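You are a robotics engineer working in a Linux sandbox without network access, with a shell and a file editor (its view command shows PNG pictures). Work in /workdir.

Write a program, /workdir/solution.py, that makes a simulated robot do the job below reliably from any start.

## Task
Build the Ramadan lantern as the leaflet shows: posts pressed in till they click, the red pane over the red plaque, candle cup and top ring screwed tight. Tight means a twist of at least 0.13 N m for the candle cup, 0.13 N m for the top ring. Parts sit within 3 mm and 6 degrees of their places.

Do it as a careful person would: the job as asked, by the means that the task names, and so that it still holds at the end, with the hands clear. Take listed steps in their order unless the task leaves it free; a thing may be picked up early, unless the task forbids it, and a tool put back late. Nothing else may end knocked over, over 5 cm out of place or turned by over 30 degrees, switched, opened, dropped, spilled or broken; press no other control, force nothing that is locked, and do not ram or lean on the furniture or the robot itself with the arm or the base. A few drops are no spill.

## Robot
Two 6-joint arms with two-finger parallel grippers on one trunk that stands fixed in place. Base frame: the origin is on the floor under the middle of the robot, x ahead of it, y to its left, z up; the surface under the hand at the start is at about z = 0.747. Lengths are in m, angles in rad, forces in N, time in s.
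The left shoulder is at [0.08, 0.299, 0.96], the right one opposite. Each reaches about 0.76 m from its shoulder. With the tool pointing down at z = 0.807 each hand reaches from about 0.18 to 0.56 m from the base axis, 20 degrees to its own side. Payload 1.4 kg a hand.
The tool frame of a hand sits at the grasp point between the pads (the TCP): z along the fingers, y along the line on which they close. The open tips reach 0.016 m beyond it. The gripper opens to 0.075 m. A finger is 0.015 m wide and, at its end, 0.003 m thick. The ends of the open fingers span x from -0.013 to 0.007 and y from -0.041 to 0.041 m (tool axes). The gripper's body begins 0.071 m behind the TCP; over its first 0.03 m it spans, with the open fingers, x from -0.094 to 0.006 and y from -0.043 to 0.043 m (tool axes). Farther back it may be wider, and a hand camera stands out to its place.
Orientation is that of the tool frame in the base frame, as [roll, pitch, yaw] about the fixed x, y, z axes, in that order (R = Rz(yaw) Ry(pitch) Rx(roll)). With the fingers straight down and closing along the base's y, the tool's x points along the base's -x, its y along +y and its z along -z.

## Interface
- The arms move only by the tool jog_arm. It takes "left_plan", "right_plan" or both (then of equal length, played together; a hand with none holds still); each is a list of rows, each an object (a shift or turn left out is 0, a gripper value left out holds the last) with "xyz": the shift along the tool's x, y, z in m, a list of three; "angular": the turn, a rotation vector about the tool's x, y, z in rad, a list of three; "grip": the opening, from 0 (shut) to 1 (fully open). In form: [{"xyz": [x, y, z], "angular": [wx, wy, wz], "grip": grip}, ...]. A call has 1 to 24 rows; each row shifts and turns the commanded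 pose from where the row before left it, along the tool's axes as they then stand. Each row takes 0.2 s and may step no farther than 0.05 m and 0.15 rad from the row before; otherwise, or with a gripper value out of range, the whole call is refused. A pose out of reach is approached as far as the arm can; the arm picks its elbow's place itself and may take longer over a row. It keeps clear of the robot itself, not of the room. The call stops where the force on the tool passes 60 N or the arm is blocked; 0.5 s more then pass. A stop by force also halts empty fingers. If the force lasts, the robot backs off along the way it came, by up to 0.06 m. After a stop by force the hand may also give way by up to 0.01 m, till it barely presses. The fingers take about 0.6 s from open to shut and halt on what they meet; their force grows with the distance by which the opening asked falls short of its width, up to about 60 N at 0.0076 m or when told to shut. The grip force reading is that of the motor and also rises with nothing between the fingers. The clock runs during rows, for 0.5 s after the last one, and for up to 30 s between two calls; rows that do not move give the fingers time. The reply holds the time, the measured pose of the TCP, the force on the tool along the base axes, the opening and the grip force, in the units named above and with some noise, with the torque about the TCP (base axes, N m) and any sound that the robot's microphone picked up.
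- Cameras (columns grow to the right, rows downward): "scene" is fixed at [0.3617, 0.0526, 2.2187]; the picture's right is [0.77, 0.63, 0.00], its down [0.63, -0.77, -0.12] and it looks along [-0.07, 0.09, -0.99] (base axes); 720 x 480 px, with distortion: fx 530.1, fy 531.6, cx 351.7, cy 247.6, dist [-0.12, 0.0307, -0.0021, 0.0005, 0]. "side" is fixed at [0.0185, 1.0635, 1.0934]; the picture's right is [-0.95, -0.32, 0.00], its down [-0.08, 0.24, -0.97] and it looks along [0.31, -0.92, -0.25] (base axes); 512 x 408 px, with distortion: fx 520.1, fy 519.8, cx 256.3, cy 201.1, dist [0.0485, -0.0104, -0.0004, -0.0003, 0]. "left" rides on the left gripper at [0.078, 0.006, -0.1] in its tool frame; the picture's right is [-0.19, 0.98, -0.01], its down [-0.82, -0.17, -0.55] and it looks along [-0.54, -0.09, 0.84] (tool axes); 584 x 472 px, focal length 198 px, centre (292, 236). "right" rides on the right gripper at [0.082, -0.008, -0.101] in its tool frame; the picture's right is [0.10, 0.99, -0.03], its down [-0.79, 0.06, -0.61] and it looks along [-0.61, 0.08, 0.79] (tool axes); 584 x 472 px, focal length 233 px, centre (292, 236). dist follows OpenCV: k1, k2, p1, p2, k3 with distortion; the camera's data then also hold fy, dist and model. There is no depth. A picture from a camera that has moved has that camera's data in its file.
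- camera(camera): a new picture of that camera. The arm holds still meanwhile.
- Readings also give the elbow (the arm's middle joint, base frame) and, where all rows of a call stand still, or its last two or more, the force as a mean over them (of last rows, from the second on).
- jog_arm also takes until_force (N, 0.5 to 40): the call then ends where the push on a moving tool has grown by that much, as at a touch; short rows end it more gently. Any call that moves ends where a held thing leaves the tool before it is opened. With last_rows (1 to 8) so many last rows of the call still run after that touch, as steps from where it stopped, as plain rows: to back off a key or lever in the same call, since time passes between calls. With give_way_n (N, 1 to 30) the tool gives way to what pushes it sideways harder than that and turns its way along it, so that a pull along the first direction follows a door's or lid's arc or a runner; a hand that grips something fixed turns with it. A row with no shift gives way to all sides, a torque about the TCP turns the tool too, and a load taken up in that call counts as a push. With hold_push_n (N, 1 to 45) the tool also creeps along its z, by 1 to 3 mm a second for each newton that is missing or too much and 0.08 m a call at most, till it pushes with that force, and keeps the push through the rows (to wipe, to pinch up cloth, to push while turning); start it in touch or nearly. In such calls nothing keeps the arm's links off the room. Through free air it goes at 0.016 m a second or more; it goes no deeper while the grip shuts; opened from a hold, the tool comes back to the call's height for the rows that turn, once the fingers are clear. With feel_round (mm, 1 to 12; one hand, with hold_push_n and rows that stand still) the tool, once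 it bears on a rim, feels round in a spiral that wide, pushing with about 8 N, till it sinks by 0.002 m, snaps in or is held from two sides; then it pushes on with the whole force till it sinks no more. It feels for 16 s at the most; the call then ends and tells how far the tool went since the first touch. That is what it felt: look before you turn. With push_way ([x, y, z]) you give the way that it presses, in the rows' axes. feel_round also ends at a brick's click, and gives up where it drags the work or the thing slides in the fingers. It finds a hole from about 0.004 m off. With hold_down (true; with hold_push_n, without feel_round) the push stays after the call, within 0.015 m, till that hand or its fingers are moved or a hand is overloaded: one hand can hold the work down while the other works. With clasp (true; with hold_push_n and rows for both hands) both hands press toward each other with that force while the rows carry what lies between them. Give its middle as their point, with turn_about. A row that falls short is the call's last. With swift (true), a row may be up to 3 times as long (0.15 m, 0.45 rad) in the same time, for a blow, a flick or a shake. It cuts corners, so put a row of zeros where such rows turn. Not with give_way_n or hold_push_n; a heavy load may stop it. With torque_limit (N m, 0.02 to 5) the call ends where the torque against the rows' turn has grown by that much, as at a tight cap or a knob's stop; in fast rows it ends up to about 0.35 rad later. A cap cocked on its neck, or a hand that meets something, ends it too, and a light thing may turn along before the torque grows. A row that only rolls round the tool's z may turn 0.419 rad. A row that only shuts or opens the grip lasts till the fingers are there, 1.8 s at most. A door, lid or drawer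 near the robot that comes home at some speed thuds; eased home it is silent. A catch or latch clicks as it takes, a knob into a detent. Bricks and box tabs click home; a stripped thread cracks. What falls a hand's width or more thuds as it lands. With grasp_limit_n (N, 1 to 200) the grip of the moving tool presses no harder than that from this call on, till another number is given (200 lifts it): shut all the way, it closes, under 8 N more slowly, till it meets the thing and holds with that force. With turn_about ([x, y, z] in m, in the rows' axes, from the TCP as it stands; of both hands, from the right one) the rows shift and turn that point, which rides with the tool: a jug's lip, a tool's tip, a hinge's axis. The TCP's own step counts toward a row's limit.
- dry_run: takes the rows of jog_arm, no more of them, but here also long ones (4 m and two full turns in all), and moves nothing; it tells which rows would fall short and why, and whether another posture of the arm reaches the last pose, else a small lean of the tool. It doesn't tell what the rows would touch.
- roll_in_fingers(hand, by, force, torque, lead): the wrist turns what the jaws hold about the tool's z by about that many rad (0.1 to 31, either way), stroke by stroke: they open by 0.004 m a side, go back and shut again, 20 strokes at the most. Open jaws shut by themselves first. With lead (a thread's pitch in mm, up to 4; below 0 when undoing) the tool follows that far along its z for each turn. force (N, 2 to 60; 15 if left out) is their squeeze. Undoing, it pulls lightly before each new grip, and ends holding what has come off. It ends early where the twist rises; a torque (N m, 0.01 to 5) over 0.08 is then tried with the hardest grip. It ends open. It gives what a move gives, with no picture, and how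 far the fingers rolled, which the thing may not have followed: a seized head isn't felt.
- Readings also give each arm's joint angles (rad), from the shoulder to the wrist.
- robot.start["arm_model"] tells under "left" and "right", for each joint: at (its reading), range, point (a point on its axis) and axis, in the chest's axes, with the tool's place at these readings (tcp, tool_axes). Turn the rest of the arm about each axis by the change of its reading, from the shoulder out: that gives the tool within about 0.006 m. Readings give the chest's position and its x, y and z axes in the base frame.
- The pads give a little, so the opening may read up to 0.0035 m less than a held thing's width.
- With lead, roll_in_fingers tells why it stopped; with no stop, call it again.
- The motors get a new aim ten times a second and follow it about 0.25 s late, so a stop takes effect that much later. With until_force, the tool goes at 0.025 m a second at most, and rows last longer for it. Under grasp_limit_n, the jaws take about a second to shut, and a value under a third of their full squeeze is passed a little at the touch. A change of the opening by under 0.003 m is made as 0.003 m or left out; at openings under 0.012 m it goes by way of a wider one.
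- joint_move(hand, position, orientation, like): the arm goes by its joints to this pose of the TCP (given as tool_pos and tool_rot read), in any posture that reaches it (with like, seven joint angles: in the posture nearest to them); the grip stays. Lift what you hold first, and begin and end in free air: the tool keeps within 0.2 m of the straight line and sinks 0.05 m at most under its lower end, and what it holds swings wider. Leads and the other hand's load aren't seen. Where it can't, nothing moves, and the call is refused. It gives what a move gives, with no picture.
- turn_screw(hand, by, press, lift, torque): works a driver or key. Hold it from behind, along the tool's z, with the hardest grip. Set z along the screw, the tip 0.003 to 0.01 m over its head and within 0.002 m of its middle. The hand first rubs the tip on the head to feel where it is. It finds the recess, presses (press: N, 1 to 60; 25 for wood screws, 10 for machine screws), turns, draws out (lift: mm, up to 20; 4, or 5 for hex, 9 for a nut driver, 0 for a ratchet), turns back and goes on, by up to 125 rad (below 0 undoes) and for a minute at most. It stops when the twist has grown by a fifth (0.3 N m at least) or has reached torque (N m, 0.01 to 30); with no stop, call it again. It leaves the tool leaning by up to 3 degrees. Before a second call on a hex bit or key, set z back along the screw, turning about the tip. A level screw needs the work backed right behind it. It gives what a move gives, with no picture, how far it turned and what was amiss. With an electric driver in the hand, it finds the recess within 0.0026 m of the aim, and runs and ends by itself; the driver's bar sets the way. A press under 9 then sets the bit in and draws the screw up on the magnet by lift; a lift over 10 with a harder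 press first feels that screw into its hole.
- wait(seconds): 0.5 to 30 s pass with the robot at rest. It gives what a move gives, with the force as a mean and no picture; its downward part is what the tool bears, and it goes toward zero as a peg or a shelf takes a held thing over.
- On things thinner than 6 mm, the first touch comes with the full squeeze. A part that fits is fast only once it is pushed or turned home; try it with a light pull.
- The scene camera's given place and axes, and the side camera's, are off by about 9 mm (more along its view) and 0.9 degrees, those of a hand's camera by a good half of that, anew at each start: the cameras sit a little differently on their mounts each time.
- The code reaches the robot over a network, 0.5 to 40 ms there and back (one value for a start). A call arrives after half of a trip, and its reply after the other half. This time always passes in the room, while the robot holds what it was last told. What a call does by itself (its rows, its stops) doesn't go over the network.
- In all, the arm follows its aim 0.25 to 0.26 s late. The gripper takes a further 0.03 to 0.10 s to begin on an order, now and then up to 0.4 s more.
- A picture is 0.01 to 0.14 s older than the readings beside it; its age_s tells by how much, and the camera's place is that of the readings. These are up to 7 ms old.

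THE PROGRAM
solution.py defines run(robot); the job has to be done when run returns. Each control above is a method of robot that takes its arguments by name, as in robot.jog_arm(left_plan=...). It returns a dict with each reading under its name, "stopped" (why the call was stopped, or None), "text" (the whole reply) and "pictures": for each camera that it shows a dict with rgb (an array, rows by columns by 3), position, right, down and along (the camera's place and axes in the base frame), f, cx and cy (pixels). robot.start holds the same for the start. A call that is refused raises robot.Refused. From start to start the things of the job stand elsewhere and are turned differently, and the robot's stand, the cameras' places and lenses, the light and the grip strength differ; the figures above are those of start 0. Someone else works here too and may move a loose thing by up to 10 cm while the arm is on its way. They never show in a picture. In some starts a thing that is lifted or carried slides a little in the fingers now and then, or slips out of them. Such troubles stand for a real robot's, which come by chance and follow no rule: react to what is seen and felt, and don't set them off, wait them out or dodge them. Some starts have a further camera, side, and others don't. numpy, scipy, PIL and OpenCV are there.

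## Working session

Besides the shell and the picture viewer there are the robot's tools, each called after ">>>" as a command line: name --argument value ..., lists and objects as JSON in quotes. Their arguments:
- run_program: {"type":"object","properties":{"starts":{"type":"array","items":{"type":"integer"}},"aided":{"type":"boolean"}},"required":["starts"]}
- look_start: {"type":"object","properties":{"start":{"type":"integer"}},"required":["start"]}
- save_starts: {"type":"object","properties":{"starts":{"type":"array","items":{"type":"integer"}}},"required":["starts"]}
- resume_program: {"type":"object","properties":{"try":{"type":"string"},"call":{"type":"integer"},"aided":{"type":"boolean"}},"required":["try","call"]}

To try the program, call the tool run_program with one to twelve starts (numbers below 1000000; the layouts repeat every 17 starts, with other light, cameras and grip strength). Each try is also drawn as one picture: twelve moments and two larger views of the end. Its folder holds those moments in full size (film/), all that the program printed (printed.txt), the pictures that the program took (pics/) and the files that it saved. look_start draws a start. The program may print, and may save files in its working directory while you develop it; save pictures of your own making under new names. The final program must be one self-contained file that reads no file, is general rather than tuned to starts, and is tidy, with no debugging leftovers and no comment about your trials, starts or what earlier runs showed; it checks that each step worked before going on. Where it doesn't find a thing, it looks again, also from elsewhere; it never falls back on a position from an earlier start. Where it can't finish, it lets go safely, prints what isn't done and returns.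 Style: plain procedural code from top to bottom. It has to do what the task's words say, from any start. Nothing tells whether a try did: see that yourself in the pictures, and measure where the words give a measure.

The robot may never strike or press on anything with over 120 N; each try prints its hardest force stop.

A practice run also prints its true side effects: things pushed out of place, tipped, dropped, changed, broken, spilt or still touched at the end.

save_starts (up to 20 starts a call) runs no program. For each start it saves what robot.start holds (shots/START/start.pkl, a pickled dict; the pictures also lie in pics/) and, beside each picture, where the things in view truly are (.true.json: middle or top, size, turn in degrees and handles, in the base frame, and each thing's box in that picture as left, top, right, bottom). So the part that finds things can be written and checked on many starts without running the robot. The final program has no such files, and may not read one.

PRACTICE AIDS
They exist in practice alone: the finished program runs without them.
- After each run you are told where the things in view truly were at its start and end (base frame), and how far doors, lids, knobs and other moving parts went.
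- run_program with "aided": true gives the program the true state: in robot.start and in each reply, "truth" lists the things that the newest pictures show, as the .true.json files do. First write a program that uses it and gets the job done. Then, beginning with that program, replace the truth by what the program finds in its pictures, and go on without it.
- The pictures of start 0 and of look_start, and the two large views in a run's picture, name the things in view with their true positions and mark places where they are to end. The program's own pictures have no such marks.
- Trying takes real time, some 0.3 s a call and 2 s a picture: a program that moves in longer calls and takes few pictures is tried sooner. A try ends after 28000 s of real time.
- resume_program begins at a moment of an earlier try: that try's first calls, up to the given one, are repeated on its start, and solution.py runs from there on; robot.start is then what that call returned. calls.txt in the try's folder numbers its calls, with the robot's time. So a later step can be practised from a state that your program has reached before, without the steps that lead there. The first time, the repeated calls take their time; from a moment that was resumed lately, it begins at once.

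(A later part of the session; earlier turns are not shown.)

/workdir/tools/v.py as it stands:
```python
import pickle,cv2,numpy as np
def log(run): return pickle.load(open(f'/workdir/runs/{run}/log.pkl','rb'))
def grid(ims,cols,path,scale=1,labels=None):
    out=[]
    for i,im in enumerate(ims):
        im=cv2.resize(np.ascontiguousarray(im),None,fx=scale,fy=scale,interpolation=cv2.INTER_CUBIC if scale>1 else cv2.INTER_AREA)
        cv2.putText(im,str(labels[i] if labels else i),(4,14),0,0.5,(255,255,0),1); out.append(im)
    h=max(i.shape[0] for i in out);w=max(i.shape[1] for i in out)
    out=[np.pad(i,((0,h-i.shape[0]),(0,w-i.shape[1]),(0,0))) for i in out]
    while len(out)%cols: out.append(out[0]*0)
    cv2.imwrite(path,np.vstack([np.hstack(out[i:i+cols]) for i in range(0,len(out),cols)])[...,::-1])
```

```bash
cd /workdir && cat src/h_*.py dev/harness.py tools/env.py tools/show.py tools/lg.py
```

```text
# ---------------------------------------------------------------- looking closer

# How the lantern may have been shifted and turned on the table, and a load in the jaws.
LANTERN_ASIDE = [(aside, 0) for aside in circle(0.006, 0, 5)] + [((0, 0, 0), -0.13 * k) for k in range(-1, 11)]
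LANTERN_ASIDE += list(product(circle(0.013, 0, 8), (0, 0.15, -0.15, -0.3)))
LOAD_ASIDE = list(product([(0, 0, 0), *circle(0.007, 0, 6)[:, [1, 2, 0]]], (0, 0.09, -0.09, 0.2, -0.2)))


def park(hand):
    travel(hand, PARKED[hand], 0)


def look_around(hand, points, others, count, known=(), steep=0):
    """Views of some points from sides as unlike each other, and some known ones, as the hand can find."""
    options, views, known = viewpoints(hand, points, others, [solids_now(OTHER[hand])]), [], list(known)
    if reading(hand, 'width') < 0.07:
        set_jaws(hand, OPEN)
    while options and len(views) < count:
        options.sort(key=lambda option: option[0] * abs(option[2][2]) ** steep
                     * min([1.5] + [norm(np.cross(option[2], way) * [1, 1, 3]) for way in known]))
        _, q, way = options.pop()
        if route(hand, posture(hand), q, OPEN, room_for(hand), None, 0):
            travel(hand, q, 2)
            views.append(look(hand))
            known.append(way)
    require(views, f'the {hand} hand finds no place to look from')
    return views


def look_at(points, others, count, steep=0):
    """Views of some points from the nearer of the empty hands."""
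    hands = sorted((hand for hand in HANDS if not ARM[hand]['load']), key=lambda hand: norm(points.mean(0) - foot(hand)))
    for hand in hands[1:]:
        park(hand)
    return look_around(hands[0], points, others, count, steep=steep)


def look_closer(name):
    """Fits a part to close views; tells whether it is about where it was thought to be."""
    thing = THINGS[name]
    views = look_at(skin(thing)[::3], all_but(thing), 3)
    before = thing['T']  # DEV
    score = settle(thing, views)
    note('closer', name, score, (thing['T'] - before)[:3, 3] * 1000, np.degrees(rotvec((thing['T'] @ inv(before))[:3, :3])))  # DEV
    keep('closer' + name, views)  # DEV
    return score > 0.62


def locate(name):
    """Looks for a part where it was last seen, then round that place, then all over the bench."""
    spots = list(apply(bench()[0], [(x, 0.25, 0) for x in (0.7, 0.45, 0.95, 0.2)]))
    if name in THINGS:
        last = np.r_[middle(THINGS[name])[:2], WORLD['table']]
        spots = sorted([last, *spots], key=lambda spot: norm(spot - last))
        if skin(THINGS[name])[:, 2].min() < WORLD['table'] + 0.03 and look_closer(name):
            return THINGS[name]
    views = []
    for spot in spots:
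        views += look_at(spot + circle(0.14, 0.02), [], 5, steep=2)
        keep('search' + name, views)  # DEV
        if not find_parts([name], views, patch_around(spot, 0.21)) and look_closer(name):
            return THINGS[name]
    require(False, f'the {name} is not to be seen')


def register(views):
    """Fits the lantern to each view in turn, and moves the earlier views along with it."""
    plinth = THINGS['plinth']
    for n, view in enumerate(views):
        before = plinth['T']
        level = pose(rz(bearing(before[:, 0])), [*before[:2, 3], WORLD['table']])
        starts = [before] + [level @ pose(rz(turn), aside) for aside, turn in LANTERN_ASIDE]
        score = fit_from(starts, WORLD['built'], [view], (4, 4, 2, 0.4, 0.4, 3), enough=0.76)
        note('   lantern', view['hand'], WORLD['tries'], score, (plinth['T'] - before)[:3, 3] * 1000, np.degrees(rotvec((plinth['T'] @ inv(before))[:3, :3])), level=2)  # DEV
        for earlier in views[:n]:
            earlier['T'] = plinth['T'] @ inv(before) @ earlier['T']
            ARM[earlier['hand']]['amend'] = plinth['T'] @ inv(before) @ ARM[earlier['hand']]['amend']
    return views


def measure(hand):
    """Measures with both cameras how the load lies in the hand and where the lantern stands."""
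    thing, views = ARM[hand]['load'], register([look(OTHER[hand]), look(hand)])
    pads = tool(hand) @ shift(0, 0, PAD)
    starts = [pads @ pose(ry(turn), aside) @ inv(pads) @ thing['T'] for aside, turn in LOAD_ASIDE]
    score = fit_from(starts, [thing], views, (2, 1.5, 2, 1.2, 3, 1.2), frame=pads, enough=0.62)
    D = inv(thing['hold']) @ inv(tool(hand)) @ thing['T']  # DEV
    note('   held', WORLD['tries'], score, D[:3, 3] * 1000, np.degrees(rotvec(D[:3, :3])), level=2)  # DEV
    keep('measure', views)  # DEV
    thing['hold'] = inv(tool(hand)) @ thing['T']


def misfit(thing, seat):
    """Where a part's foot is, seen from its seat."""
    return (inv(THINGS['plinth']['T'] @ seat) @ thing['T'])[:3, 3]


# ---------------------------------------------------------------- taking and placing

def rise(hand, height):
    """Lifts the tool straight up, as far as the arm allows."""
    T = ARM[hand]['goal']
    while height > 0 and joints_for(hand, raised(T, 0.005)) is not None:
        T, height = raised(T, 0.005), height - 0.005
    glide(hand, T)


def take(thing, option):
    hand, kind = option['hand'], thing['kind']
    park(OTHER[hand])
    set_jaws(hand, option['opening'])
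    travel(hand, joints_for(hand, raised(thing['T'] @ option['at'], 0.035)), 2)
    views = [look(hand)]
    before = thing['T']  # DEV
    score = fit([thing], views, (3, 3, 1, 0.3, 0.3, 1), (6, 4, 3, 2))[0]
    note('pregrasp', score, contrast(thing, views), (thing['T'] - before)[:3, 3] * 1000)  # DEV
    keep('pregrasp', views)  # DEV
    require(score + min(contrast(thing, views), 0.3) > 0.45, f"the {thing['name']} is no longer there")
    T = thing['T'] @ option['at']
    home_in(hand, raised(T, 0.028), 1.5 * MM)
    home_in(hand, T, 0.8 * MM)
    set_jaws(hand, 0, 30 if kind in ('pane', 'candle') else 200)
    brief(hand, 'gripped', GRIP[kind][1] * WORLD['mm'])  # DEV
    require(abs(reading(hand, 'width') + 0.0008 - GRIP[kind][1] * WORLD['mm']) < 0.003, f"the {thing['name']} isn't in the jaws")
    thing['hold'], ARM[hand]['load'] = option['hold'], thing
    glide(hand, raised(T, 0.03), 0.004)
    rise(hand, 0.1)


def bring(hand, seats):
    """Carries the load over the handiest of some seats, turned as suits the hand, and sets the other camera on it."""
    thing, plinth = ARM[hand]['load'], THINGS['plinth']
    park(OTHER[hand])
    cost, T = place_option(thing['kind'], hand, thing['hold'], [plinth['T'] @ seat for seat in seats], room_for(hand))
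    require(cost < np.inf, f"the {thing['name']} can't be put in with this grip")
    travel(hand, joints_for(hand, raised(T @ inv(thing['hold']), GRIP[thing['kind']][2] * WORLD['mm'] + 0.02)))
    points = apply(thing['T'], np.vstack([square(0.01, 0.01), square(0.01, -0.015), square(0.03, -0.01)]))
    own = unit(points.mean(0) - (tool(hand) @ ARM[hand]['mount'])[:3, 3])
    look_around(OTHER[hand], points, all_but(thing), 1, [own])
    return inv(plinth['T']) @ T


def over(hand, seat, height):
    """The tool's pose that holds the load at a height over its seat."""
    return THINGS['plinth']['T'] @ raised(seat, height) @ inv(ARM[hand]['load']['hold'])


def start_in(hand, seat):
    """Sets the load into the mouth of its seat."""
    thing = ARM[hand]['load']
    mouth = GRIP[thing['kind']][2] * WORLD['mm']
    measure(hand)
    home_in(hand, over(hand, seat, mouth + 0.005), MM)
    for tries in range(8):
        measure(hand)
        note('   at', misfit(thing, seat) * 1000 - [0, 0, mouth * 1000])  # DEV
        aside = shift(*rz(2.4 * tries)[:, 0] * 0.5 * MM * np.sqrt(tries)) @ seat
        home_in(hand, over(hand, aside, mouth + 0.002))
        glide(hand, over(hand, aside, mouth - 0.005), MM, still=1)
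        brief(hand, '   tap', misfit(thing, seat) * 1000 - [0, 0, mouth * 1000])  # DEV
        measure(hand)
        note('   seen', misfit(thing, seat) * 1000 - [0, 0, mouth * 1000])  # DEV
        if misfit(thing, seat)[2] < mouth - 0.0025:
            return
        glide(hand, over(hand, seat, mouth + 0.004))
    require(False, f"the {thing['name']} doesn't go in")


def push_home(hand, seat):
    """Lowers the load to the bottom of its seat; a post is pressed till it clicks."""
    thing = ARM[hand]['load']
    for height in misfit(thing, seat)[2] * np.array([0.92, 0.8, 0.55, 0.25, 0] if thing['kind'] == 'pane' else [0]):
        glide(hand, over(hand, seat, height), 0.003)
        brief(hand, '   down', misfit(thing, seat) * 1000)  # DEV
        require(misfit(thing, seat)[2] < height + 0.005, f"the {thing['name']} sticks")
    if thing['kind'] == 'post':
        for force in (6, 11, 17, 24, 32, 40, 48):
            if 'snap' not in WORLD['heard']:
                glide(hand, over(hand, seat, 0), force=force, still=1)
        glide(hand, over(hand, seat, 0))
        require('snap' in WORLD['heard'], f"the {thing['name']} doesn't click")


def let_go(hand):
    set_jaws(hand, reading(hand, 'width') + 0.012)
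    ARM[hand]['load'] = None
    rise(hand, 0.04)


def check_seat(hand, thing, seat):
    """Looks whether a part that was let go sits in its seat; from then on it counts as part of the lantern."""
    views = register([look(OTHER[hand]), look(hand)])
    seated, highest = THINGS['plinth']['T'] @ seat, 0.0075 if thing['kind'] in SCREWED else 0.003
    score = fit_from([thing['T'], seated], [thing], views, (2, 2, 4, 2, 2, 2))
    off = inv(seated) @ thing['T']
    note('seated', thing['name'], score, off[:3, 3] * 1000, np.degrees(rotvec(off[:3, :3])))  # DEV
    keep('seated' + thing['name'], views)  # DEV
    require(score > 0.3 and norm(off[:2, 3]) < 0.003 and off[2, 3] < highest and off[2, 2] > np.cos(0.08),
            f"the {thing['name']} doesn't sit right")
    thing['T'] = raised(seated, off[2, 3] * (thing['kind'] in SCREWED))
    WORLD['built'].append(thing)


def fetch(name, seats):
    """Takes a part, unless a hand has it already; returns that hand."""
    for hand in HANDS:
        if ARM[hand]['load']:
            return hand
    thing = locate(name)
    cost, option = transfer(thing['kind'], pick_options(thing), [THINGS['plinth']['T'] @ seat for seat in seats],
                            obstacles(all_but(thing)))
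    require(option, f'no hand can bring the {name} to its place')
    note('option', cost, option['hand'], np.degrees(np.arccos(-option['at'][2, 2])))  # DEV
    take(thing, option)
    return option['hand']


def put_on(name):
    seats = seats_for(name)
    hand = fetch(name, seats)
    thing, seat, WORLD['heard'] = THINGS[name], bring(hand, seats), ''
    checkpoint('over' + name, (hand, seat))  # DEV
    start_in(hand, seat)
    if name in SCREWED:
        seat = pose(rz(-FIRST_TURN)) @ seat
        twist(hand, middle(thing), FIRST_TURN, 3)
        glide(hand, ARM[hand]['goal'])
    else:
        push_home(hand, seat)
    let_go(hand)
    check_seat(hand, thing, seat)
    tell(thing['kind'], name, 'plinth')  # DEV


# ---------------------------------------------------------------- screwing

TIGHT = 0.25   # N m more than it takes to run a nut down; the job asks for 0.13


def grip_point(thing):
    return apply(thing['T'], (GRIP['cup'][0] if thing['kind'] == 'cup' else LOOP_MIDDLE + 2) * WORLD['mm'] * UP)


def reach_for(hand, thing, heading, tilt):
    """Brings the open jaws round the cup or the ring on the lantern."""
    park(OTHER[hand])
    set_jaws(hand, STROKE_OPENING)
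    travel(hand, joints_for(hand, raised(grasp(grip_point(thing), heading, tilt), 0.035)))
    register([look(hand)])
    glide(hand, grasp(grip_point(thing), heading, tilt), 0.008)


def get_hold(hand, thing, heading, tilt):
    views = register([look(hand)])
    before = thing['T']  # DEV
    score = fit([thing], views, (0.01, 0.01, 1, 0.01, 0.01, 5), frame=thing['T'])[0]
    note('   on stud', score, misfit(thing, seat_of(thing['name'])) * 1000, np.degrees(rotvec((thing['T'] @ inv(before))[:3, :3])))  # DEV
    keep('stud', views)  # DEV
    tell(thing['name'], 'plinth')  # DEV
    home_in(hand, grasp(grip_point(thing), heading, tilt), 0.8 * MM)
    set_jaws(hand, 0)
    require(reading(hand, 'width') > 0.002, f"the {thing['name']} isn't in the jaws")


def stroke(hand, thing, angle, torques):
    """Turns a nut by up to an angle, in short steps once the twist grows. A push keeps the plinth from turning along.
    Returns how far it was turned and whether it is tight."""
    turned, excess = 0, [0, 0]
    while turned < angle - 0.01 and sum(excess[-2:]) < 2 * TIGHT:
        free = excess[-1] < 0.08
        step = min(0.37 if free else 0.05, angle - turned)
        twist(hand, grip_point(thing), step, 10 if free else 24)
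        thing['T'], turned = thing['T'] @ pose(rz(-step)), turned + step
        torques.append(reading(hand, 'wrist_torque')[2])
        excess.append(torques[-1] - np.median(torques))
    note('stroke', hand, angle, torques[2 - len(excess):], reading(hand, 'width'), reading(hand, 'force'))  # DEV
    twist(hand, grip_point(thing), -0.1 * excess[-1])
    return turned - 0.1 * excess[-1], sum(excess[-2:]) >= 2 * TIGHT


def screw_tight(name):
    thing, torques = THINGS[name], [0.05] * 20
    room = obstacles(all_but(thing))
    (worth, tilt, first, last), hand = max((stroke_option(hand, grip_point(thing), room), hand) for hand in HANDS)
    note('strokes', hand, worth, tilt)  # DEV
    require(worth > 0, f'no hand can turn the {name}')
    heading = (first + last) / 2
    reach_for(hand, thing, heading, tilt)
    for _ in range(30):
        start = first - (first - bearing(thing['T'][:, 0])) % QUARTER * (name == 'ring')
        twist(hand, grip_point(thing), heading - start)
        get_hold(hand, thing, start, tilt)
        turned, tight = stroke(hand, thing, start - last, torques)
        heading = start - turned
        set_jaws(hand, STROKE_OPENING)
        if tight:
            twist(hand, grip_point(thing), heading - (first + last) / 2)
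            rise(hand, 0.04)
            register([look(hand)])
            tell(name, 'plinth', 'roof')  # DEV
            require(misfit(thing, seat_of(name))[2] < 0.0035, f'the {name} jams before it is down')
            return
    require(False, f"the {name} doesn't get tight")


def slide_plinth():
    """Slides the plinth by its cup to where the hands reach it well. It is turned clockwise only, which keeps the cup tight."""
    plinth, cup, spot = THINGS['plinth'], THINGS['cup'], building_spot()
    room, ways = obstacles(all_but(plinth, cup)), []
    for hand, tilt, turn in product(HANDS, (0.25, 0, 0.5, 0.75), np.linspace(-1.8, 1.8, 13)):
        heading = bearing(middle(cup) - foot(hand)) + turn
        at = inv(plinth['T']) @ grasp(grip_point(cup), heading, tilt)
        cost = sum(cost_of(hand, T @ at, (0, 0.036), STROKE_OPENING, room) for T in (plinth['T'], spot))
        ways.append((cost + (tilt - 0.25) ** 2 + 0.02 * turn ** 2, hand, heading, tilt))
    cost, hand, heading, tilt = min(ways)
    note('slide', cost, hand, (spot - plinth['T'])[:3, 3] * 1000, rotvec((spot @ inv(plinth['T']))[:3, :3]))  # DEV
    if cost < np.inf:
        reach_for(hand, cup, heading, tilt)
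        get_hold(hand, cup, heading, tilt)
        glide(hand, spot @ inv(plinth['T']) @ ARM[hand]['goal'], 0.006)
        move_to(WORLD['built'], spot)
        home_in(hand, ARM[hand]['goal'], 2 * MM)
        let_go(hand)
        register([look(hand)])
        tell('cup', 'plinth')  # DEV


# ---------------------------------------------------------------- the job

def back_off():
    """Opens the hands that carry nothing, and lifts the hands clear."""
    for hand in HANDS:
        if ARM[hand]['load']:
            rise(hand, 0.12)
        elif clearance(hand, posture(hand), reading(hand, 'width'), obstacles(THINGS.values())) < 0.02:
            let_go(hand)


def persist(step, *arguments):
    """Does a step, and begins it anew if something goes wrong."""
    for _ in range(DEV['retries']):
        try:
            return step(*arguments)
        except (RuntimeError, WORLD['robot'].Refused) as trouble:
            print(f'Trying again: {trouble}.')
            checkpoint(f"trouble{DEV['calls']}")  # DEV
            back_off()
    return step(*arguments)


def build():
    posts = sorted(POSTS, key=lambda name: min(norm(middle(THINGS[name]) - foot(hand)) for hand in HANDS) if name in THINGS else 1)
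    for name in ('cup', 'candle', *posts, *WORLD['panes'], 'roof', 'ring'):
        if name in WORLD.setdefault('done', []): continue  # DEV
        if not any(t['name'] == name for t in WORLD['built']):  # DEV
            persist(put_on, name)
            checkpoint('on' + name)  # DEV
        if name in SCREWED:
            persist(screw_tight, name)
        if name == 'cup':
            persist(slide_plinth)
        WORLD['done'].append(name)
        checkpoint(name)  # DEV


def run(robot):
    wake(robot)
    survey()
    checkpoint('survey')  # DEV
    build()
    for hand in HANDS:
        park(hand)


import os, pickle, time, traceback
np.set_printoptions(precision=2, suppress=True, linewidth=220)
cv2.setNumThreads(1)
DEV = {'calls': 0, 'pics': 0, 'level': 2, 't0': time.time(), 'truth': {}, 'n': 0, 'retries': 1}
def short(n): return n.replace('lantern ', '').replace(' glass pane', '').replace('corner ', '').replace('candle cup', 'cup').replace('top ', '')
def note(*a, level=1):
    if level <= DEV['level']: print(f"#{DEV['calls']}", *[round(float(x), 3) if isinstance(x, (float, np.floating)) else x for x in a], flush=True)
class Proxy:
    def __init__(self, robot): self.robot = robot; self.start = robot.start; self.Refused = robot.Refused
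    def __getattr__(self, name):
        def call(**kw):
            r = getattr(self.robot, name)(**kw); DEV['calls'] += 1; DEV['pics'] += name == 'camera'
            if name == 'camera' and r.get('truth'): DEV['truth'] = r['truth']
            extra = {k: v for k, v in r.items() if not k.startswith(('left_', 'right_', 'chest')) and 'allow a turn' not in k and k not in ('text', 'pictures', 'truth', 'time', 'arm_model') and v is not None}
            if extra and name != 'camera': note('   >>', str(extra)[:400])
            return r
        return call
def tell(*names):
    note('   TRUE', [(short(t['name']), t['centre'], t.get('yaw'), t.get('tilt')) for t in DEV['truth'] if short(t['name']) in names])
def state():
    return (DEV['calls'], ARM, {k: v for k, v in WORLD.items() if k != 'robot'} | {'reply': {k: v for k, v in WORLD['reply'].items() if k != 'pictures'}}, THINGS)
def checkpoint(tag, extra=None):
    pickle.dump(state() + (extra,), open(f"state_{tag.replace(' ', '')}.pkl", 'wb'))
    note(f"== {tag}: sim {WORLD['reply']['time']:.0f}s real {time.time() - DEV['t0']:.0f}s cpu {time.process_time():.0f}s pics {DEV['pics']}")
def keep(tag, views):
    small = [{**v, 'rgb': None} for v in views]
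    pickle.dump(state() + (small,), open(f"keep_{DEV['calls']:04d}_{tag.replace(' ', '')}.pkl", 'wb'))
_look = look
def look(hand):
    v = _look(hand); v['pic'] = DEV['pics'] - 1; return v
def restore(robot, path):
    DEV['calls'], arm, world, things, extra = pickle.load(open('/workdir/runs/' + path, 'rb'))
    ARM.update(arm); WORLD.update(world, robot=robot); THINGS.update(things); make_shapes(WORLD['mm'] / MM)
    [a.setdefault('amend', np.eye(4)) for a in ARM.values()]; WORLD.setdefault('heard', '')
    return extra
def brief(hand, *tag):
    r = WORLD['reply']
    note(*tag, 'F', np.array(r.get(hand + '_mean force', r[hand + '_force'])), 'M', r[hand + '_wrist_torque'], 'w', r[hand + '_width'])
import os
os.environ['OPENBLAS_NUM_THREADS']='1'
import sys,glob,pickle,time
sys.path.insert(0,'/workdir/tools')
from v import grid
for f in sorted(glob.glob('/workdir/src/*.py')): exec(compile(open(f).read(),f,'exec'))
cv2.setNumThreads(1)
np.set_printoptions(precision=2,suppress=True,linewidth=200)
VERB=[1]
def note(*a,level=1):
    if level<=VERB[0]: print(*[round(float(x),3) if isinstance(x,(float,np.floating)) else x for x in a])
def short(n): return n.replace('lantern ', '').replace(' glass pane', '').replace('corner ', '').replace('candle cup', 'cup').replace('top ', '')
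def load_survey(s):
    arm,views=pickle.load(open(sorted(glob.glob(f'/workdir/runs/*_start{s}/survey.pkl'))[0],'rb'))
    ARM.clear();SHAPES.clear();THINGS.clear();WORLD.clear();ARM.update(arm);WORLD['errors']=np.zeros(48)
    for h in HANDS: ARM[h].update(arm_from(np.zeros(24),h))
    for v in views: v['other']=(PARKED[OTHER[v['hand']]],0.075)
    place_views(views);make_shapes(1.0)
    th={}
    for v in views:
        for t in v.pop('truth') or []:
            L=th.setdefault(short(t['name']),[])
            if all(norm(np.array(t['centre'])-u['centre'])>0.01 for u in L): L.append(t)
    return views,th
def load_cal(s):
    views,th=load_survey(s);arm,WORLD['errors'],P=pickle.load(open(f'/workdir/view/cal/{s}.pkl','rb'));[ARM[h].update(arm_from(x,h)) for h,x in zip(HANDS,WORLD['errors'].reshape(2,-1))];place_views(views)
    return views,th,P
def draw(v,things,zoom=4,pad=14,size=360):
    M=[]
    for t in things:
        o=outline(t['kind'],apply(inv(t['T']),v['T'][:3,3]));M.append(apply(t['T'],o[:,:3]))
    M=np.vstack(M);ok=~hidden(M,v['T'][:3,3],np.vstack([solids_of(things),in_the_way(v,all_but(*things))]))
    uv=project(v,M);a=np.clip(uv.min(0)-pad,0,[570,460]).astype(int);b=np.clip(uv.max(0)+pad,a+8,[584,472]).astype(int)
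    zoom=size/max(b-a)
    im=cv2.resize((255*(v['rgb'][a[1]:b[1],a[0]:b[0]]/255.)**0.8).astype(np.uint8),None,fx=zoom,fy=zoom,interpolation=cv2.INTER_CUBIC)
    for p in (uv[ok]-a+0.5)*zoom-0.5:
        if np.abs(p).max()<5000: cv2.circle(im,tuple(np.round(p*16).astype(int)),12,(0,255,255),-1,cv2.LINE_AA,4)
    return im[::-1,::-1]
def load_stage(s,tag='p'):
    views,th,P=load_cal(s);a,w,t=pickle.load(open(f'/workdir/view/cal/{tag}{s}.pkl','rb'))[:3];ARM.update(a);WORLD.update(w);THINGS.update(t);place_views(views);make_shapes(w['mm']/MM)
    return views,th,P
def load_state(path):
    calls,arm,world,things,extra=pickle.load(open(path if path[0]=='/' or path.startswith('runs') else '/workdir/runs/'+path,'rb'))
    ARM.clear();SHAPES.clear();THINGS.clear();WORLD.clear();ARM.update(arm);WORLD.update(world);THINGS.update(things);make_shapes(WORLD['mm']/MM)
    return extra
def load_keep(path,first=0):
    views=load_state(path);d=os.path.dirname(path if path[0]=='/' or path.startswith('runs') else '/workdir/runs/'+path)
    F=sorted((f for f in glob.glob(d+'/pics/*.png') if '/000_' not in f),key=lambda f:int(os.path.basename(f).split('_')[0]))
    for v in views: v['rgb']=cv2.imread(F[v['pic']])[...,::-1].copy()
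    return views
exec(open('/workdir/tools/env.py').read())
ims=[]
for pat in sys.argv[2:]:
  for f in sorted(glob.glob(f'runs/{sys.argv[1]}*/keep_*{pat}*.pkl')):
    views=load_keep(f);L=[a['load'] for a in ARM.values() if a['load']]
    if os.environ.get('T'): L=[THINGS[n] for n in os.environ['T'].split(',')]
    if os.environ.get('B') or not L: L=L+WORLD['built']
    ims+=[draw(v,L,size=int(os.environ.get('S',380)),pad=int(os.environ.get('P',14))) for v in views]
grid(ims,int(os.environ.get('C',4)),'view/a.png')
"""compact digest of a run's log"""
import sys,re,glob
for d in sorted(sum([glob.glob(f'/workdir/runs/{a}*') for a in sys.argv[1:]],[])):
    print('=====',d.split('/')[-1]);cur=[];lan=[];held=[];taps=0;st=[];fmax=0
    for l in open(d+'/log.txt'):
        w=l.replace('[',' ').replace(']',' ').split()
        if not w: continue
        if not l.startswith('#'):
            if not l.startswith('  ') and 'Traceback' not in l: cur.append('!!'+l.strip()[:110])
            continue
        k=w[1]
        if k=='closer': cur.append('cl'+[x for x in w[2:] if '.' in x][0][:4])
        elif k=='option': cur.append(f'{w[3][0]}{float(w[4]):.0f}/{w[2][:4]}')
        elif k=='pregrasp': cur.append(f'pg{w[2][:4]}+{w[3][:4]}')
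        elif k=='gripped': cur.append('w'+w[-1][2:])
        elif k=='lantern': lan.append((float(w[4]),int(w[3])))
        elif k=='held': held.append((float(w[3]),int(w[2])))
        elif k=='tap': taps+=1
        elif k=='seated':
            v=[x for x in w[2:] if '.' in x];cur.append('seat'+v[0][:4]+' z'+v[3])
        elif k=='stroke': st.append(l)
        elif k=='strokes': cur.append(' '.join(w[1:]))
        elif k=='>>' and 'snap' not in l: cur.append('>>'+l[10:70].strip())
        elif k=='==':
            if w[2].startswith(('over','on','trouble')): continue
            if st: cur.append(f"{len(st)} strokes "+' '.join(re.search(r'\[(.*?)\]',st[-1]).group(1).replace(',','').split()[-6:]))
            if lan: cur.append('lan %.2f/%d'%(min(lan)[0],max(t for _,t in lan)))
            if held: cur.append('held %.2f/%d taps %d F%.0f'%(min(held)[0],max(t for _,t in held),taps,fmax))
            i=w.index('sim');print(w[0],' '.join(w[2:i]),w[i+1],(w[i+3]+' '+w[i+5] if w[2]=='end:' else ''),' '.join(cur));cur=[];lan=[];held=[];taps=0;st=[];fmax=0
        if 'F' in w and k in('tap','down'): i=w.index('F');fmax=max(fmax,*[abs(float(x)) for x in w[i+1:i+4]])
```

```bash
cd /workdir && python3 tools/lg.py 029 && cat tools/t3.py && ls view/cal | head -80 | tr '\n' ' ' && du -sh runs && df -h . | tail -1
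```

```text
===== 029_start19
#88 survey: 135s  
#312 cup: 433s  cl1.09 l25/0.15 pg0.80+0.88 w032 seat0.74 z3.88 strokes left 3.6 0.25 7 strokes 0.08 0.2 0.26 0.39 lan 0.74/2 held 0.62/1 taps 5 F3
#352 candle: 490s  cl0.97 r15/0.13 pg0.72+0.31 w021 seat0.79 z0.95 lan 0.80/0 held 0.71/0 taps 1 F2
#398 post 2: 546s  cl1.08 l15/0.15 pg0.84+0.46 w016 seat0.83 z0.76 lan 0.75/1 held 0.77/0 taps 1 F4
#451 post 4: 623s  cl0.97 l15/0.16 pg0.75+0.33 w016 seat0.82 z0.47 lan 0.80/0 held 0.83/0 taps 1 F6
#496 post 1: 684s  cl1.12 l15/0.18 pg0.82+0.79 w016 seat0.86 z0.14 lan 0.84/0 held 0.83/0 taps 1 F2
#543 post 3: 750s  cl1.11 l15/0.18 pg0.82+0.70 w016 seat0.86 z0.69 lan 0.74/2 held 0.77/0 taps 1 F7
#591 green: 820s  cl1.09 r35/0.58 pg0.71+0.76 w002 seat0.80 z-1.01 lan 0.78/0 held 0.76/0 taps 1 F2
#635 blue: 892s  cl0.97 r15/1.12 pg0.84+0.56 w002 seat0.81 z-1.01 lan 0.82/4 held 0.84/0 taps 1 F2
#677 yellow: 962s  cl1.10 r25/0.44 pg0.79+0.62 w002 seat0.86 z-0.24 lan 0.80/0 held 0.78/0 taps 1 F4
#725 red: 1032s  cl0.98 r25/0.47 pg0.75+0.53 w002 seat0.8 z-0.2 lan 0.70/5 held 0.81/0 taps 1 F3
#761 roof: 1079s  cl0.95 r15/0.14 pg0.78+0.57 w041 seat0.65 z0.67 lan 0.71/5 held 0.67/0 taps 1 F1
#992 ring: 1395s  cl0.89 l67/3.05 pg0.69+0.69 w022 seat0.58 z3.15 strokes right 2.6 0.45 14 strokes 0.42 0.2 lan 0.57/49 held 0.48/34 taps 3 F2
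#993 end: 1400s 2107s 215s 
===== 029_start34
#88 survey: 135s  
#299 cup: 433s  cl0.93 l15/0.15 pg0.76+0.59 w029 seat0.71 z4.12 strokes left 3.6 0.25 8 strokes 0.02 0.19 0.15 0.13 0.25 0.4 lan 0.69/7 held 0.71/0 taps 1 F1
#344 candle: 489s  cl0.90 r15/0.15 pg0.51+0.24 w02 seat0.77 z1.52 lan 0.81/0 held 0.66/0 taps 1 F3
#391 post 3: 553s  cl0.99 l15/0.18 pg0.81+0.45 w014 seat0.85 z0.96 lan 0.80/0 held 0.83/0 taps 1 F2
#489 post 4: 658s  cl0.91 l15/0.18 pg0.81+0.21 w014 seat0.85 z0.94 lan 0.66/9 held 0.66/0 taps 6 F10
#543 post 1: 732s  cl0.95 l15/0.19 pg0.84+0.78 w014 seat0.80 z0.42 lan 0.63/49 held 0.76/0 taps 2 F9
#588 post 2: 791s  cl1.08 l15/0.22 pg0.83+0.60 w014 seat0.80 z0.15 lan 0.82/0 held 0.70/0 taps 1 F5
#635 yellow: 852s  cl1.07 r25/0.94 pg0.77+0.38 w002 seat0.84 z-1.12 lan 0.83/0 held 0.69/0 taps 1 F3
#686 green: 925s  cl1.07 r25/0.43 pg0.75+0.66 w002 seat0.82 z-0.32 lan 0.81/5 held 0.81/0 taps 1 F2
#736 blue: 999s  cl0.93 r35/0.89 pg0.76+0.27 w002 seat0.80 z-0.99 lan 0.79/4 held 0.81/0 taps 1 F5
#790 red: 1076s  cl1.09 l25/0.48 pg0.75+0.33 w002 seat0.65 z1.68 lan 0.77/0 held 0.79/0 taps 1 F5
#847 roof: 1141s  cl0.86 r25/0.13 pg0.65+0.42 w038 seat0.68 z0.74 lan 0.76/0 held 0.64/0 taps 2 F3
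#1121 ring: 1500s  cl0.78 l67/1.67 pg0.46+0.68 w03 !!Trying again: the ring isn't in the jaws. cl0.83 l67/1.67 pg0.51+0.68 w02 seat0.49 z3.34 strokes left 3.6 0.25 9 strokes 0.18 0.23 0.26 0.26 0.22 0.49 lan 0.56/49 held 0.52/32 taps 1 F4
#1122 end: 1504s 2294s 205s 
exec(open('/workdir/tools/env.py').read())
VERB[0]=0
for s in map(int,sys.argv[1:]):
    views,th,P=load_stage(s,'d');mm=WORLD['mm'];WORLD['panes']=read_leaflet(views);pl=THINGS['plinth']
    out=[];t=time.time()
    for n in ['cup','candle','post 1','post 2','post 3','post 4',*WORLD['panes'],'roof','ring']:
        if n=='candle':
            out.append('cupstroke %.1f'%min(stroke_option(h,pl['T'][:3,3]+0.043*UP,2.6,obstacles(all_but(THINGS['cup'])))[0] for h in HANDS))
            t0=time.time();T=building_spot();out.append(f"[{time.time()-t0:.0f}s move {norm((T-pl['T'])[:3,3])*1000:.0f} r {[round(1000*norm((T[:3,3]-foot(h))[:2])) for h in HANDS]}]");pl['T']=T;THINGS['cup']['T']=T@seat_of('cup')
        thing=THINGS[n];seat=pl['T']@seat_of(n,int(n[-1])-1 if 'post' in n else 0)
        c,o=transfer(thing['kind'],pick_options(thing),seat,obstacles(all_but(thing)));thing['T']=seat
        out.append(f"{n[:2]} "+(f"{c:.1f}{o['hand'][0]}{np.degrees(np.arctan2(-o['at'][2,0],-o['at'][2,2])):.0f}" if o else 'NONE'))
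    out.append('stroke %.1f'%min(stroke_option(h,seat[:3,3]+0.03*UP,np.pi,obstacles(all_but(thing)))[0] for h in HANDS))
    print(s,round(time.time()-t),' '.join(out),flush=True)
0.pkl 1.pkl 10.pkl 11.pkl 12.pkl 13.pkl 14.pkl 15.pkl 16.pkl 2.pkl 3.pkl 4.pkl 5.pkl 6.pkl 7.pkl 8.pkl 9.pkl d0.pkl d1.pkl d10.pkl d11.pkl d12.pkl d13.pkl d14.pkl d15.pkl d16.pkl d2.pkl d3.pkl d4.pkl d5.pkl d6.pkl d7.pkl d8.pkl d9.pkl p0.pkl p1.pkl p10.pkl p11.pkl p12.pkl p13.pkl p14.pkl p15.pkl p16.pkl p2.pkl p3.pkl p4.pkl p5.pkl p6.pkl p7.pkl p8.pkl p9.pkl 2.0G	runs
/dev/vda        252G  3.7G   78G   5% /
```

```bash
cd /workdir && awk '/== roof/{f=1} f' runs/029_start19/log.txt | cut -c1-200 | head -90
```

```text
#761 == roof: sim 1079s real 1541s cpu 156s pics 213
#769 closer ring 0.89 [ 0.21 -0.73  0.89] [ 0.03 -2.48 -0.81]
#769 option 3.055 left 67.0
#773 pregrasp 0.697 0.696 [ 0.68  2.06 -1.35]
#780 gripped 0.022 F [-0.38  0.51  1.86] M [-0.1, -0.05, -0.09] w 0.022
#786 == overring: sim 1129s real 1601s cpu 160s pics 218
#788    lantern right 5 0.705 [-0.35  5.23  1.56] [ 0.58 -0.68  0.08]
#788    lantern left 49 0.593 [ 1.96 -5.3   0.05] [-0.27 -0.15 -0.04]
#788    held 34 0.484 [ 1.55  1.2  -0.14] [ 1.73  1.34 -0.67]
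#793    lantern right 6 0.7 [-0.35  0.51  0.01] [0.14 0.13 0.02]
#793    lantern left 49 0.575 [-2.84 -1.89  0.17] [0.26 1.21 0.65]
#793    held 5 0.565 [ 2.15 -4.91  1.28] [-12.36   0.56   0.07]
#793    at [ 3.44 -2.14  6.34]
#798    tap [-0.72 -2.09 -0.47] F [0.7 0.8 2.2] M [0.0, 0.02, -0.01] w 0.022
#800    lantern right 5 0.71 [ 0.21  0.09 -0.04] [ 0.   -0.08  0.02]
#800    lantern left 49 0.629 [ 0.34  2.61 -0.63] [0.26 0.49 0.41]
#800    held 5 0.562 [-1.27  0.08  0.15] [1.97 2.31 0.18]
#800    seen [-4.65 -1.32  0.39]
#803    lantern right 7 0.681 [ 0.19 -0.17  0.02] [-0.06 -0.07 -0.08]
#803    lantern left 10 0.64 [-0.09 -2.31  0.68] [-0.52 -0.52 -0.17]
#803    held 2 0.601 [-0.85  0.25 -0.12] [-1.67  2.22 -0.23]
#803    at [ 0.1  -2.25  3.62]
#810    tap [ 1.75 -0.16 -1.89] F [-0.3  1.3  2.3] M [-0.02, 0.02, 0.04] w 0.022
#812    lantern right 4 0.719 [ 0.75 -0.53 -0.08] [-0.22 -0.3  -0.11]
#812    lantern left 10 0.65 [ 1.7  -0.69 -1.08] [-0.38 -0.76 -0.04]
#812    held 0 0.622 [-1.67  0.55 -0.22] [0.23 1.35 0.29]
#812    seen [ 0.13 -1.37 -0.97]
#815    lantern right 6 0.715 [-1.03  0.51  0.14] [0.43 0.47 0.32]
#815    lantern left 7 0.686 [ 0.35 -1.3   0.48] [-0.37 -0.44 -0.35]
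#815    held 0 0.65 [-0.84  0.02 -0.35] [1.1  0.53 0.23]
#815    at [ 1.2  -0.06  2.74]
#818    tap [-0.21 -1.08 -2.95] F [-0.3  1.6  0.5] M [0.0, 0.0, -0.04] w 0.022
#820    lantern right 6 0.697 [-0.16 -0.31  0.05] [ 0.29  0.15 -0.05]
#820    lantern left 10 0.644 [-1.02  1.4   0.13] [0.46 1.04 0.06]
#820    held 3 0.591 [ 0.34 -3.43  0.41] [-0.06  0.   -0.39]
#820    seen [-0.4  -0.98 -2.65]
#826    lantern right 8 0.675 [-0.26 -0.03 -0.16] [-0.55 -0.41 -0.74]
#826    lantern left 10 0.649 [2.74 0.83 0.43] [ 0.16 -1.09  0.  ]
#826 seated ring 0.583 [ 0.25 -0.53  3.15] [-2.52  2.85  3.09]
#826    TRUE [('plinth', [0.342, -0.014, 0.762], -8.0, 0), ('ring', [0.341, -0.013, 0.978], 4.0, 0)]
#826 == onring: sim 1177s real 1726s cpu 185s pics 234
#826 strokes right 2.6 0.45
#830    lantern right 8 0.668 [-0.48  1.89 -1.5 ] [ 0.08  0.16 -0.17]
#833    lantern right 7 0.688 [-1.58  0.86  0.41] [-0.06  0.22  0.17]
#833    on stud 0.533 [ 0.04 -0.    3.13] [ 0.   -0.   -0.42]
#833    TRUE [('plinth', [0.342, -0.014, 0.762], -8.0, 0), ('ring', [0.341, -0.013, 0.978], 4.0, 0)]
#845 stroke right 2.672 [0.02, 0.07, 0.09, 0.04, 0.04, -0.01, 0.04, 0.09] 0.005 [-1.8, -5.2, 5.9]
#849    lantern right 49 0.594 [-0.92 -1.18  1.59] [-0.04  0.2   0.14]
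#849    on stud 0.333 [ 0.04 -0.    2.55] [-0.01  0.01  2.95]
#849    TRUE [('plinth', [0.342, -0.014, 0.762], -8.0, 0), ('ring', [0.342, -0.013, 0.978], 145.0, 0)]
#856 stroke right 1.566 [0.06, 0.12, 0.06, 0.05, 0.03] 0.033 [-3.1, -4.6, 7.4]
#860    lantern right 49 0.636 [ 1.23  0.3  -0.19] [ 0.52 -0.24  0.43]
#860    on stud 0.362 [ 0.04 -0.    2.18] [ 0.02  0.02 -3.08]
#860    TRUE [('plinth', [0.342, -0.014, 0.762], -8.0, 0), ('ring', [0.342, -0.013, 0.977], 55.0, 0)]
#867 stroke right 1.625 [0.05, 0.09, 0.07, 0.05, 0.02] 0.005 [-2.1, -1.9, 7.4]
#871    lantern right 8 0.666 [-0.18 -0.52  0.05] [-0.14  0.16 -0.19]
#871    on stud 0.339 [ 0.04 -0.    1.36] [-0.   -0.    0.23]
#871    TRUE [('plinth', [0.342, -0.014, 0.762], -8.0, 0), ('ring', [0.341, -0.014, 0.977], -34.0, 0)]
#879 stroke right 1.525 [0.06, 0.05, 0.09, 0.06, 0.01] 0.033 [1.3, 1.4, 14.7]
#883    lantern right 10 0.65 [0.32 0.08 0.51] [ 0.14 -0.03 -0.11]
#883    on stud 0.327 [ 0.04 -0.    1.11] [-0.01 -0.01  1.78]
#883    TRUE [('plinth', [0.342, -0.014, 0.762], -8.0, 0), ('ring', [0.342, -0.014, 0.977], -122.0, 0)]
#890 stroke right 1.572 [0.06, 0.04, 0.07, 0.07, 0.05] 0.005 [-2.3, -2.4, 9.2]
#894    lantern right 10 0.641 [-1.04  0.56 -0.59] [-0.02  0.1   0.67]
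#894    on stud 0.361 [ 0.04 -0.    0.66] [ 0.01  0.02 -3.3 ]
#894    TRUE [('plinth', [0.342, -0.014, 0.762], -8.0, 0), ('ring', [0.342, -0.014, 0.977], 146.0, 0)]
#901 stroke right 1.6 [0.05, 0.05, 0.04, 0.01, 0.06] 0.033 [-1.5, -2.3, 10.5]
#905    lantern right 9 0.661 [ 0.3  -0.44  0.29] [-0.23  0.18 -0.61]
#905    on stud 0.293 [ 0.04 -0.    0.5 ] [-0.    0.01 -1.8 ]
#905    TRUE [('plinth', [0.342, -0.014, 0.762], -8.0, 0), ('ring', [0.342, -0.014, 0.976], 54.0, 0)]
#912 stroke right 1.525 [0.05, 0.09, 0.03, 0.07, 0.03] 0.005 [1.4, 4.3, 13.5]
#916    lantern right 9 0.659 [0.06 0.33 0.05] [-0.02 -0.21 -0.51]
#916    on stud 0.301 [ 0.04 -0.   -0.32] [ 0.01  0.01 -5.66]
#916    TRUE [('plinth', [0.342, -0.014, 0.762], -8.0, 0), ('ring', [0.342, -0.014, 0.976], -34.0, 0)]
#923 stroke right 1.529 [0.05, 0.06, 0.05, 0.04, 0.05] 0.033 [1.9, 2.6, 13.7]
#927    lantern right 7 0.686 [ 0.63  0.1  -0.26] [ 0.07 -0.11  0.1 ]
#927    on stud 0.34 [ 0.04 -0.   -0.62] [-0.01 -0.    1.21]
#927    TRUE [('plinth', [0.342, -0.014, 0.762], -8.0, 0), ('ring', [0.342, -0.014, 0.976], -122.0, 0)]
#934 stroke right 1.463 [0.03, 0.07, 0.04, 0.04] 0.005 [-2.2, -3.5, 9.2]
#938    lantern right 10 0.647 [-0.42 -0.48  0.26] [-0.14  0.17  1.07]
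#938    on stud 0.374 [ 0.04 -0.   -0.84] [ 0.    0.   -3.21]
#938    TRUE [('plinth', [0.342, -0.014, 0.762], -8.0, 0), ('ring', [0.342, -0.014, 0.976], 146.0, 0)]
#945 stroke right 1.594 [0.09, 0.05, 0.08, 0.03, 0.04] 0.033 [-3.2, -3.0, 8.8]
#949    lantern right 9 0.653 [ 0.57  0.23 -0.62] [-0.01 -0.07  0.09]
#949    on stud 0.368 [ 0.04 -0.   -0.89] [ 0.    0.   -1.37]
#949    TRUE [('plinth', [0.342, -0.014, 0.762], -8.0, 0), ('ring', [0.342, -0.014, 0.975], 54.0, 0)]
#956 stroke right 1.533 [0.09, 0.06, 0.05, 0.07, 0.07] 0.005 [-3.0, -1.6, 9.4]
#960    lantern right 7 0.684 [-0.23  0.42  0.07] [ 0.13  0.11 -0.39]
#960    on stud 0.342 [ 0.04 -0.   -1.28] [ 0.    0.01 -3.84]
#960    TRUE [('plinth', [0.342, -0.014, 0.762], -8.0, 0), ('ring', [0.342, -0.013, 0.975], -34.0, 0)]
```

```bash
cd /workdir && awk '/== roof/{f=1} f' runs/029_start19/log.txt | cut -c1-200 | tail -22; ls runs/029_start19 | grep -E 'keep_0(7[6-9]|8[0-6])'; T=ring S=440 C=4 P=24 python3 tools/show.py 029_start19 0769 0773 0793 0820 0849 0860
```

```text
#938    TRUE [('plinth', [0.342, -0.014, 0.762], -8.0, 0), ('ring', [0.342, -0.014, 0.976], 146.0, 0)]
#945 stroke right 1.594 [0.09, 0.05, 0.08, 0.03, 0.04] 0.033 [-3.2, -3.0, 8.8]
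#949    lantern right 9 0.653 [ 0.57  0.23 -0.62] [-0.01 -0.07  0.09]
#949    on stud 0.368 [ 0.04 -0.   -0.89] [ 0.    0.   -1.37]
#949    TRUE [('plinth', [0.342, -0.014, 0.762], -8.0, 0), ('ring', [0.342, -0.014, 0.975], 54.0, 0)]
#956 stroke right 1.533 [0.09, 0.06, 0.05, 0.07, 0.07] 0.005 [-3.0, -1.6, 9.4]
#960    lantern right 7 0.684 [-0.23  0.42  0.07] [ 0.13  0.11 -0.39]
#960    on stud 0.342 [ 0.04 -0.   -1.28] [ 0.    0.01 -3.84]
#960    TRUE [('plinth', [0.342, -0.014, 0.762], -8.0, 0), ('ring', [0.342, -0.013, 0.975], -34.0, 0)]
#967 stroke right 1.549 [0.05, 0.02, 0.05, 0.06, 0.08] 0.033 [2.5, 2.7, 14.2]
#971    lantern right 9 0.658 [ 0.1  -0.64  0.39] [-0.07 -0.01 -0.26]
#971    on stud 0.311 [ 0.04 -0.   -1.51] [ 0.    0.   -1.67]
#971    TRUE [('plinth', [0.342, -0.014, 0.762], -8.0, 0), ('ring', [0.342, -0.014, 0.975], -123.0, 0)]
#978 stroke right 1.497 [0.04, 0.04, 0.05, 0.17, 0.1] 0.005 [-1.1, 0.5, 26.1]
#982    lantern right 9 0.653 [-0.3  -0.05 -0.03] [ 0.05 -0.05  0.41]
#982    on stud 0.343 [ 0.04 -0.   -1.79] [-0.   -0.    0.96]
#982    TRUE [('plinth', [0.342, -0.014, 0.762], -8.0, 0), ('ring', [0.342, -0.014, 0.975], 147.0, 0)]
#987 stroke right 1.537 [0.42, 0.2] 0.033 [-0.3, -1.6, 22.5]
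#992    lantern right 9 0.662 [2.08 1.24 0.49] [ -0.05   0.06 -13.94]
#992    TRUE [('plinth', [0.343, -0.013, 0.762], -21.0, 0), ('roof', [0.344, -0.013, 0.916], 69.0, 0), ('ring', [0.344, -0.013, 0.975], 127.0, 0)]
#992 == ring: sim 1395s real 2104s cpu 215s pics 250
#993 == end: sim 1400s real 2107s cpu 215s pics 250
keep_0761_seatedroof.pkl
keep_0769_closerring.pkl
keep_0773_pregrasp.pkl
keep_0788_measure.pkl
keep_0793_measure.pkl
keep_0800_measure.pkl
keep_0803_measure.pkl
keep_0812_measure.pkl
keep_0815_measure.pkl
keep_0820_measure.pkl
keep_0826_seatedring.pkl
keep_0833_stud.pkl
keep_0849_stud.pkl
keep_0860_stud.pkl
```

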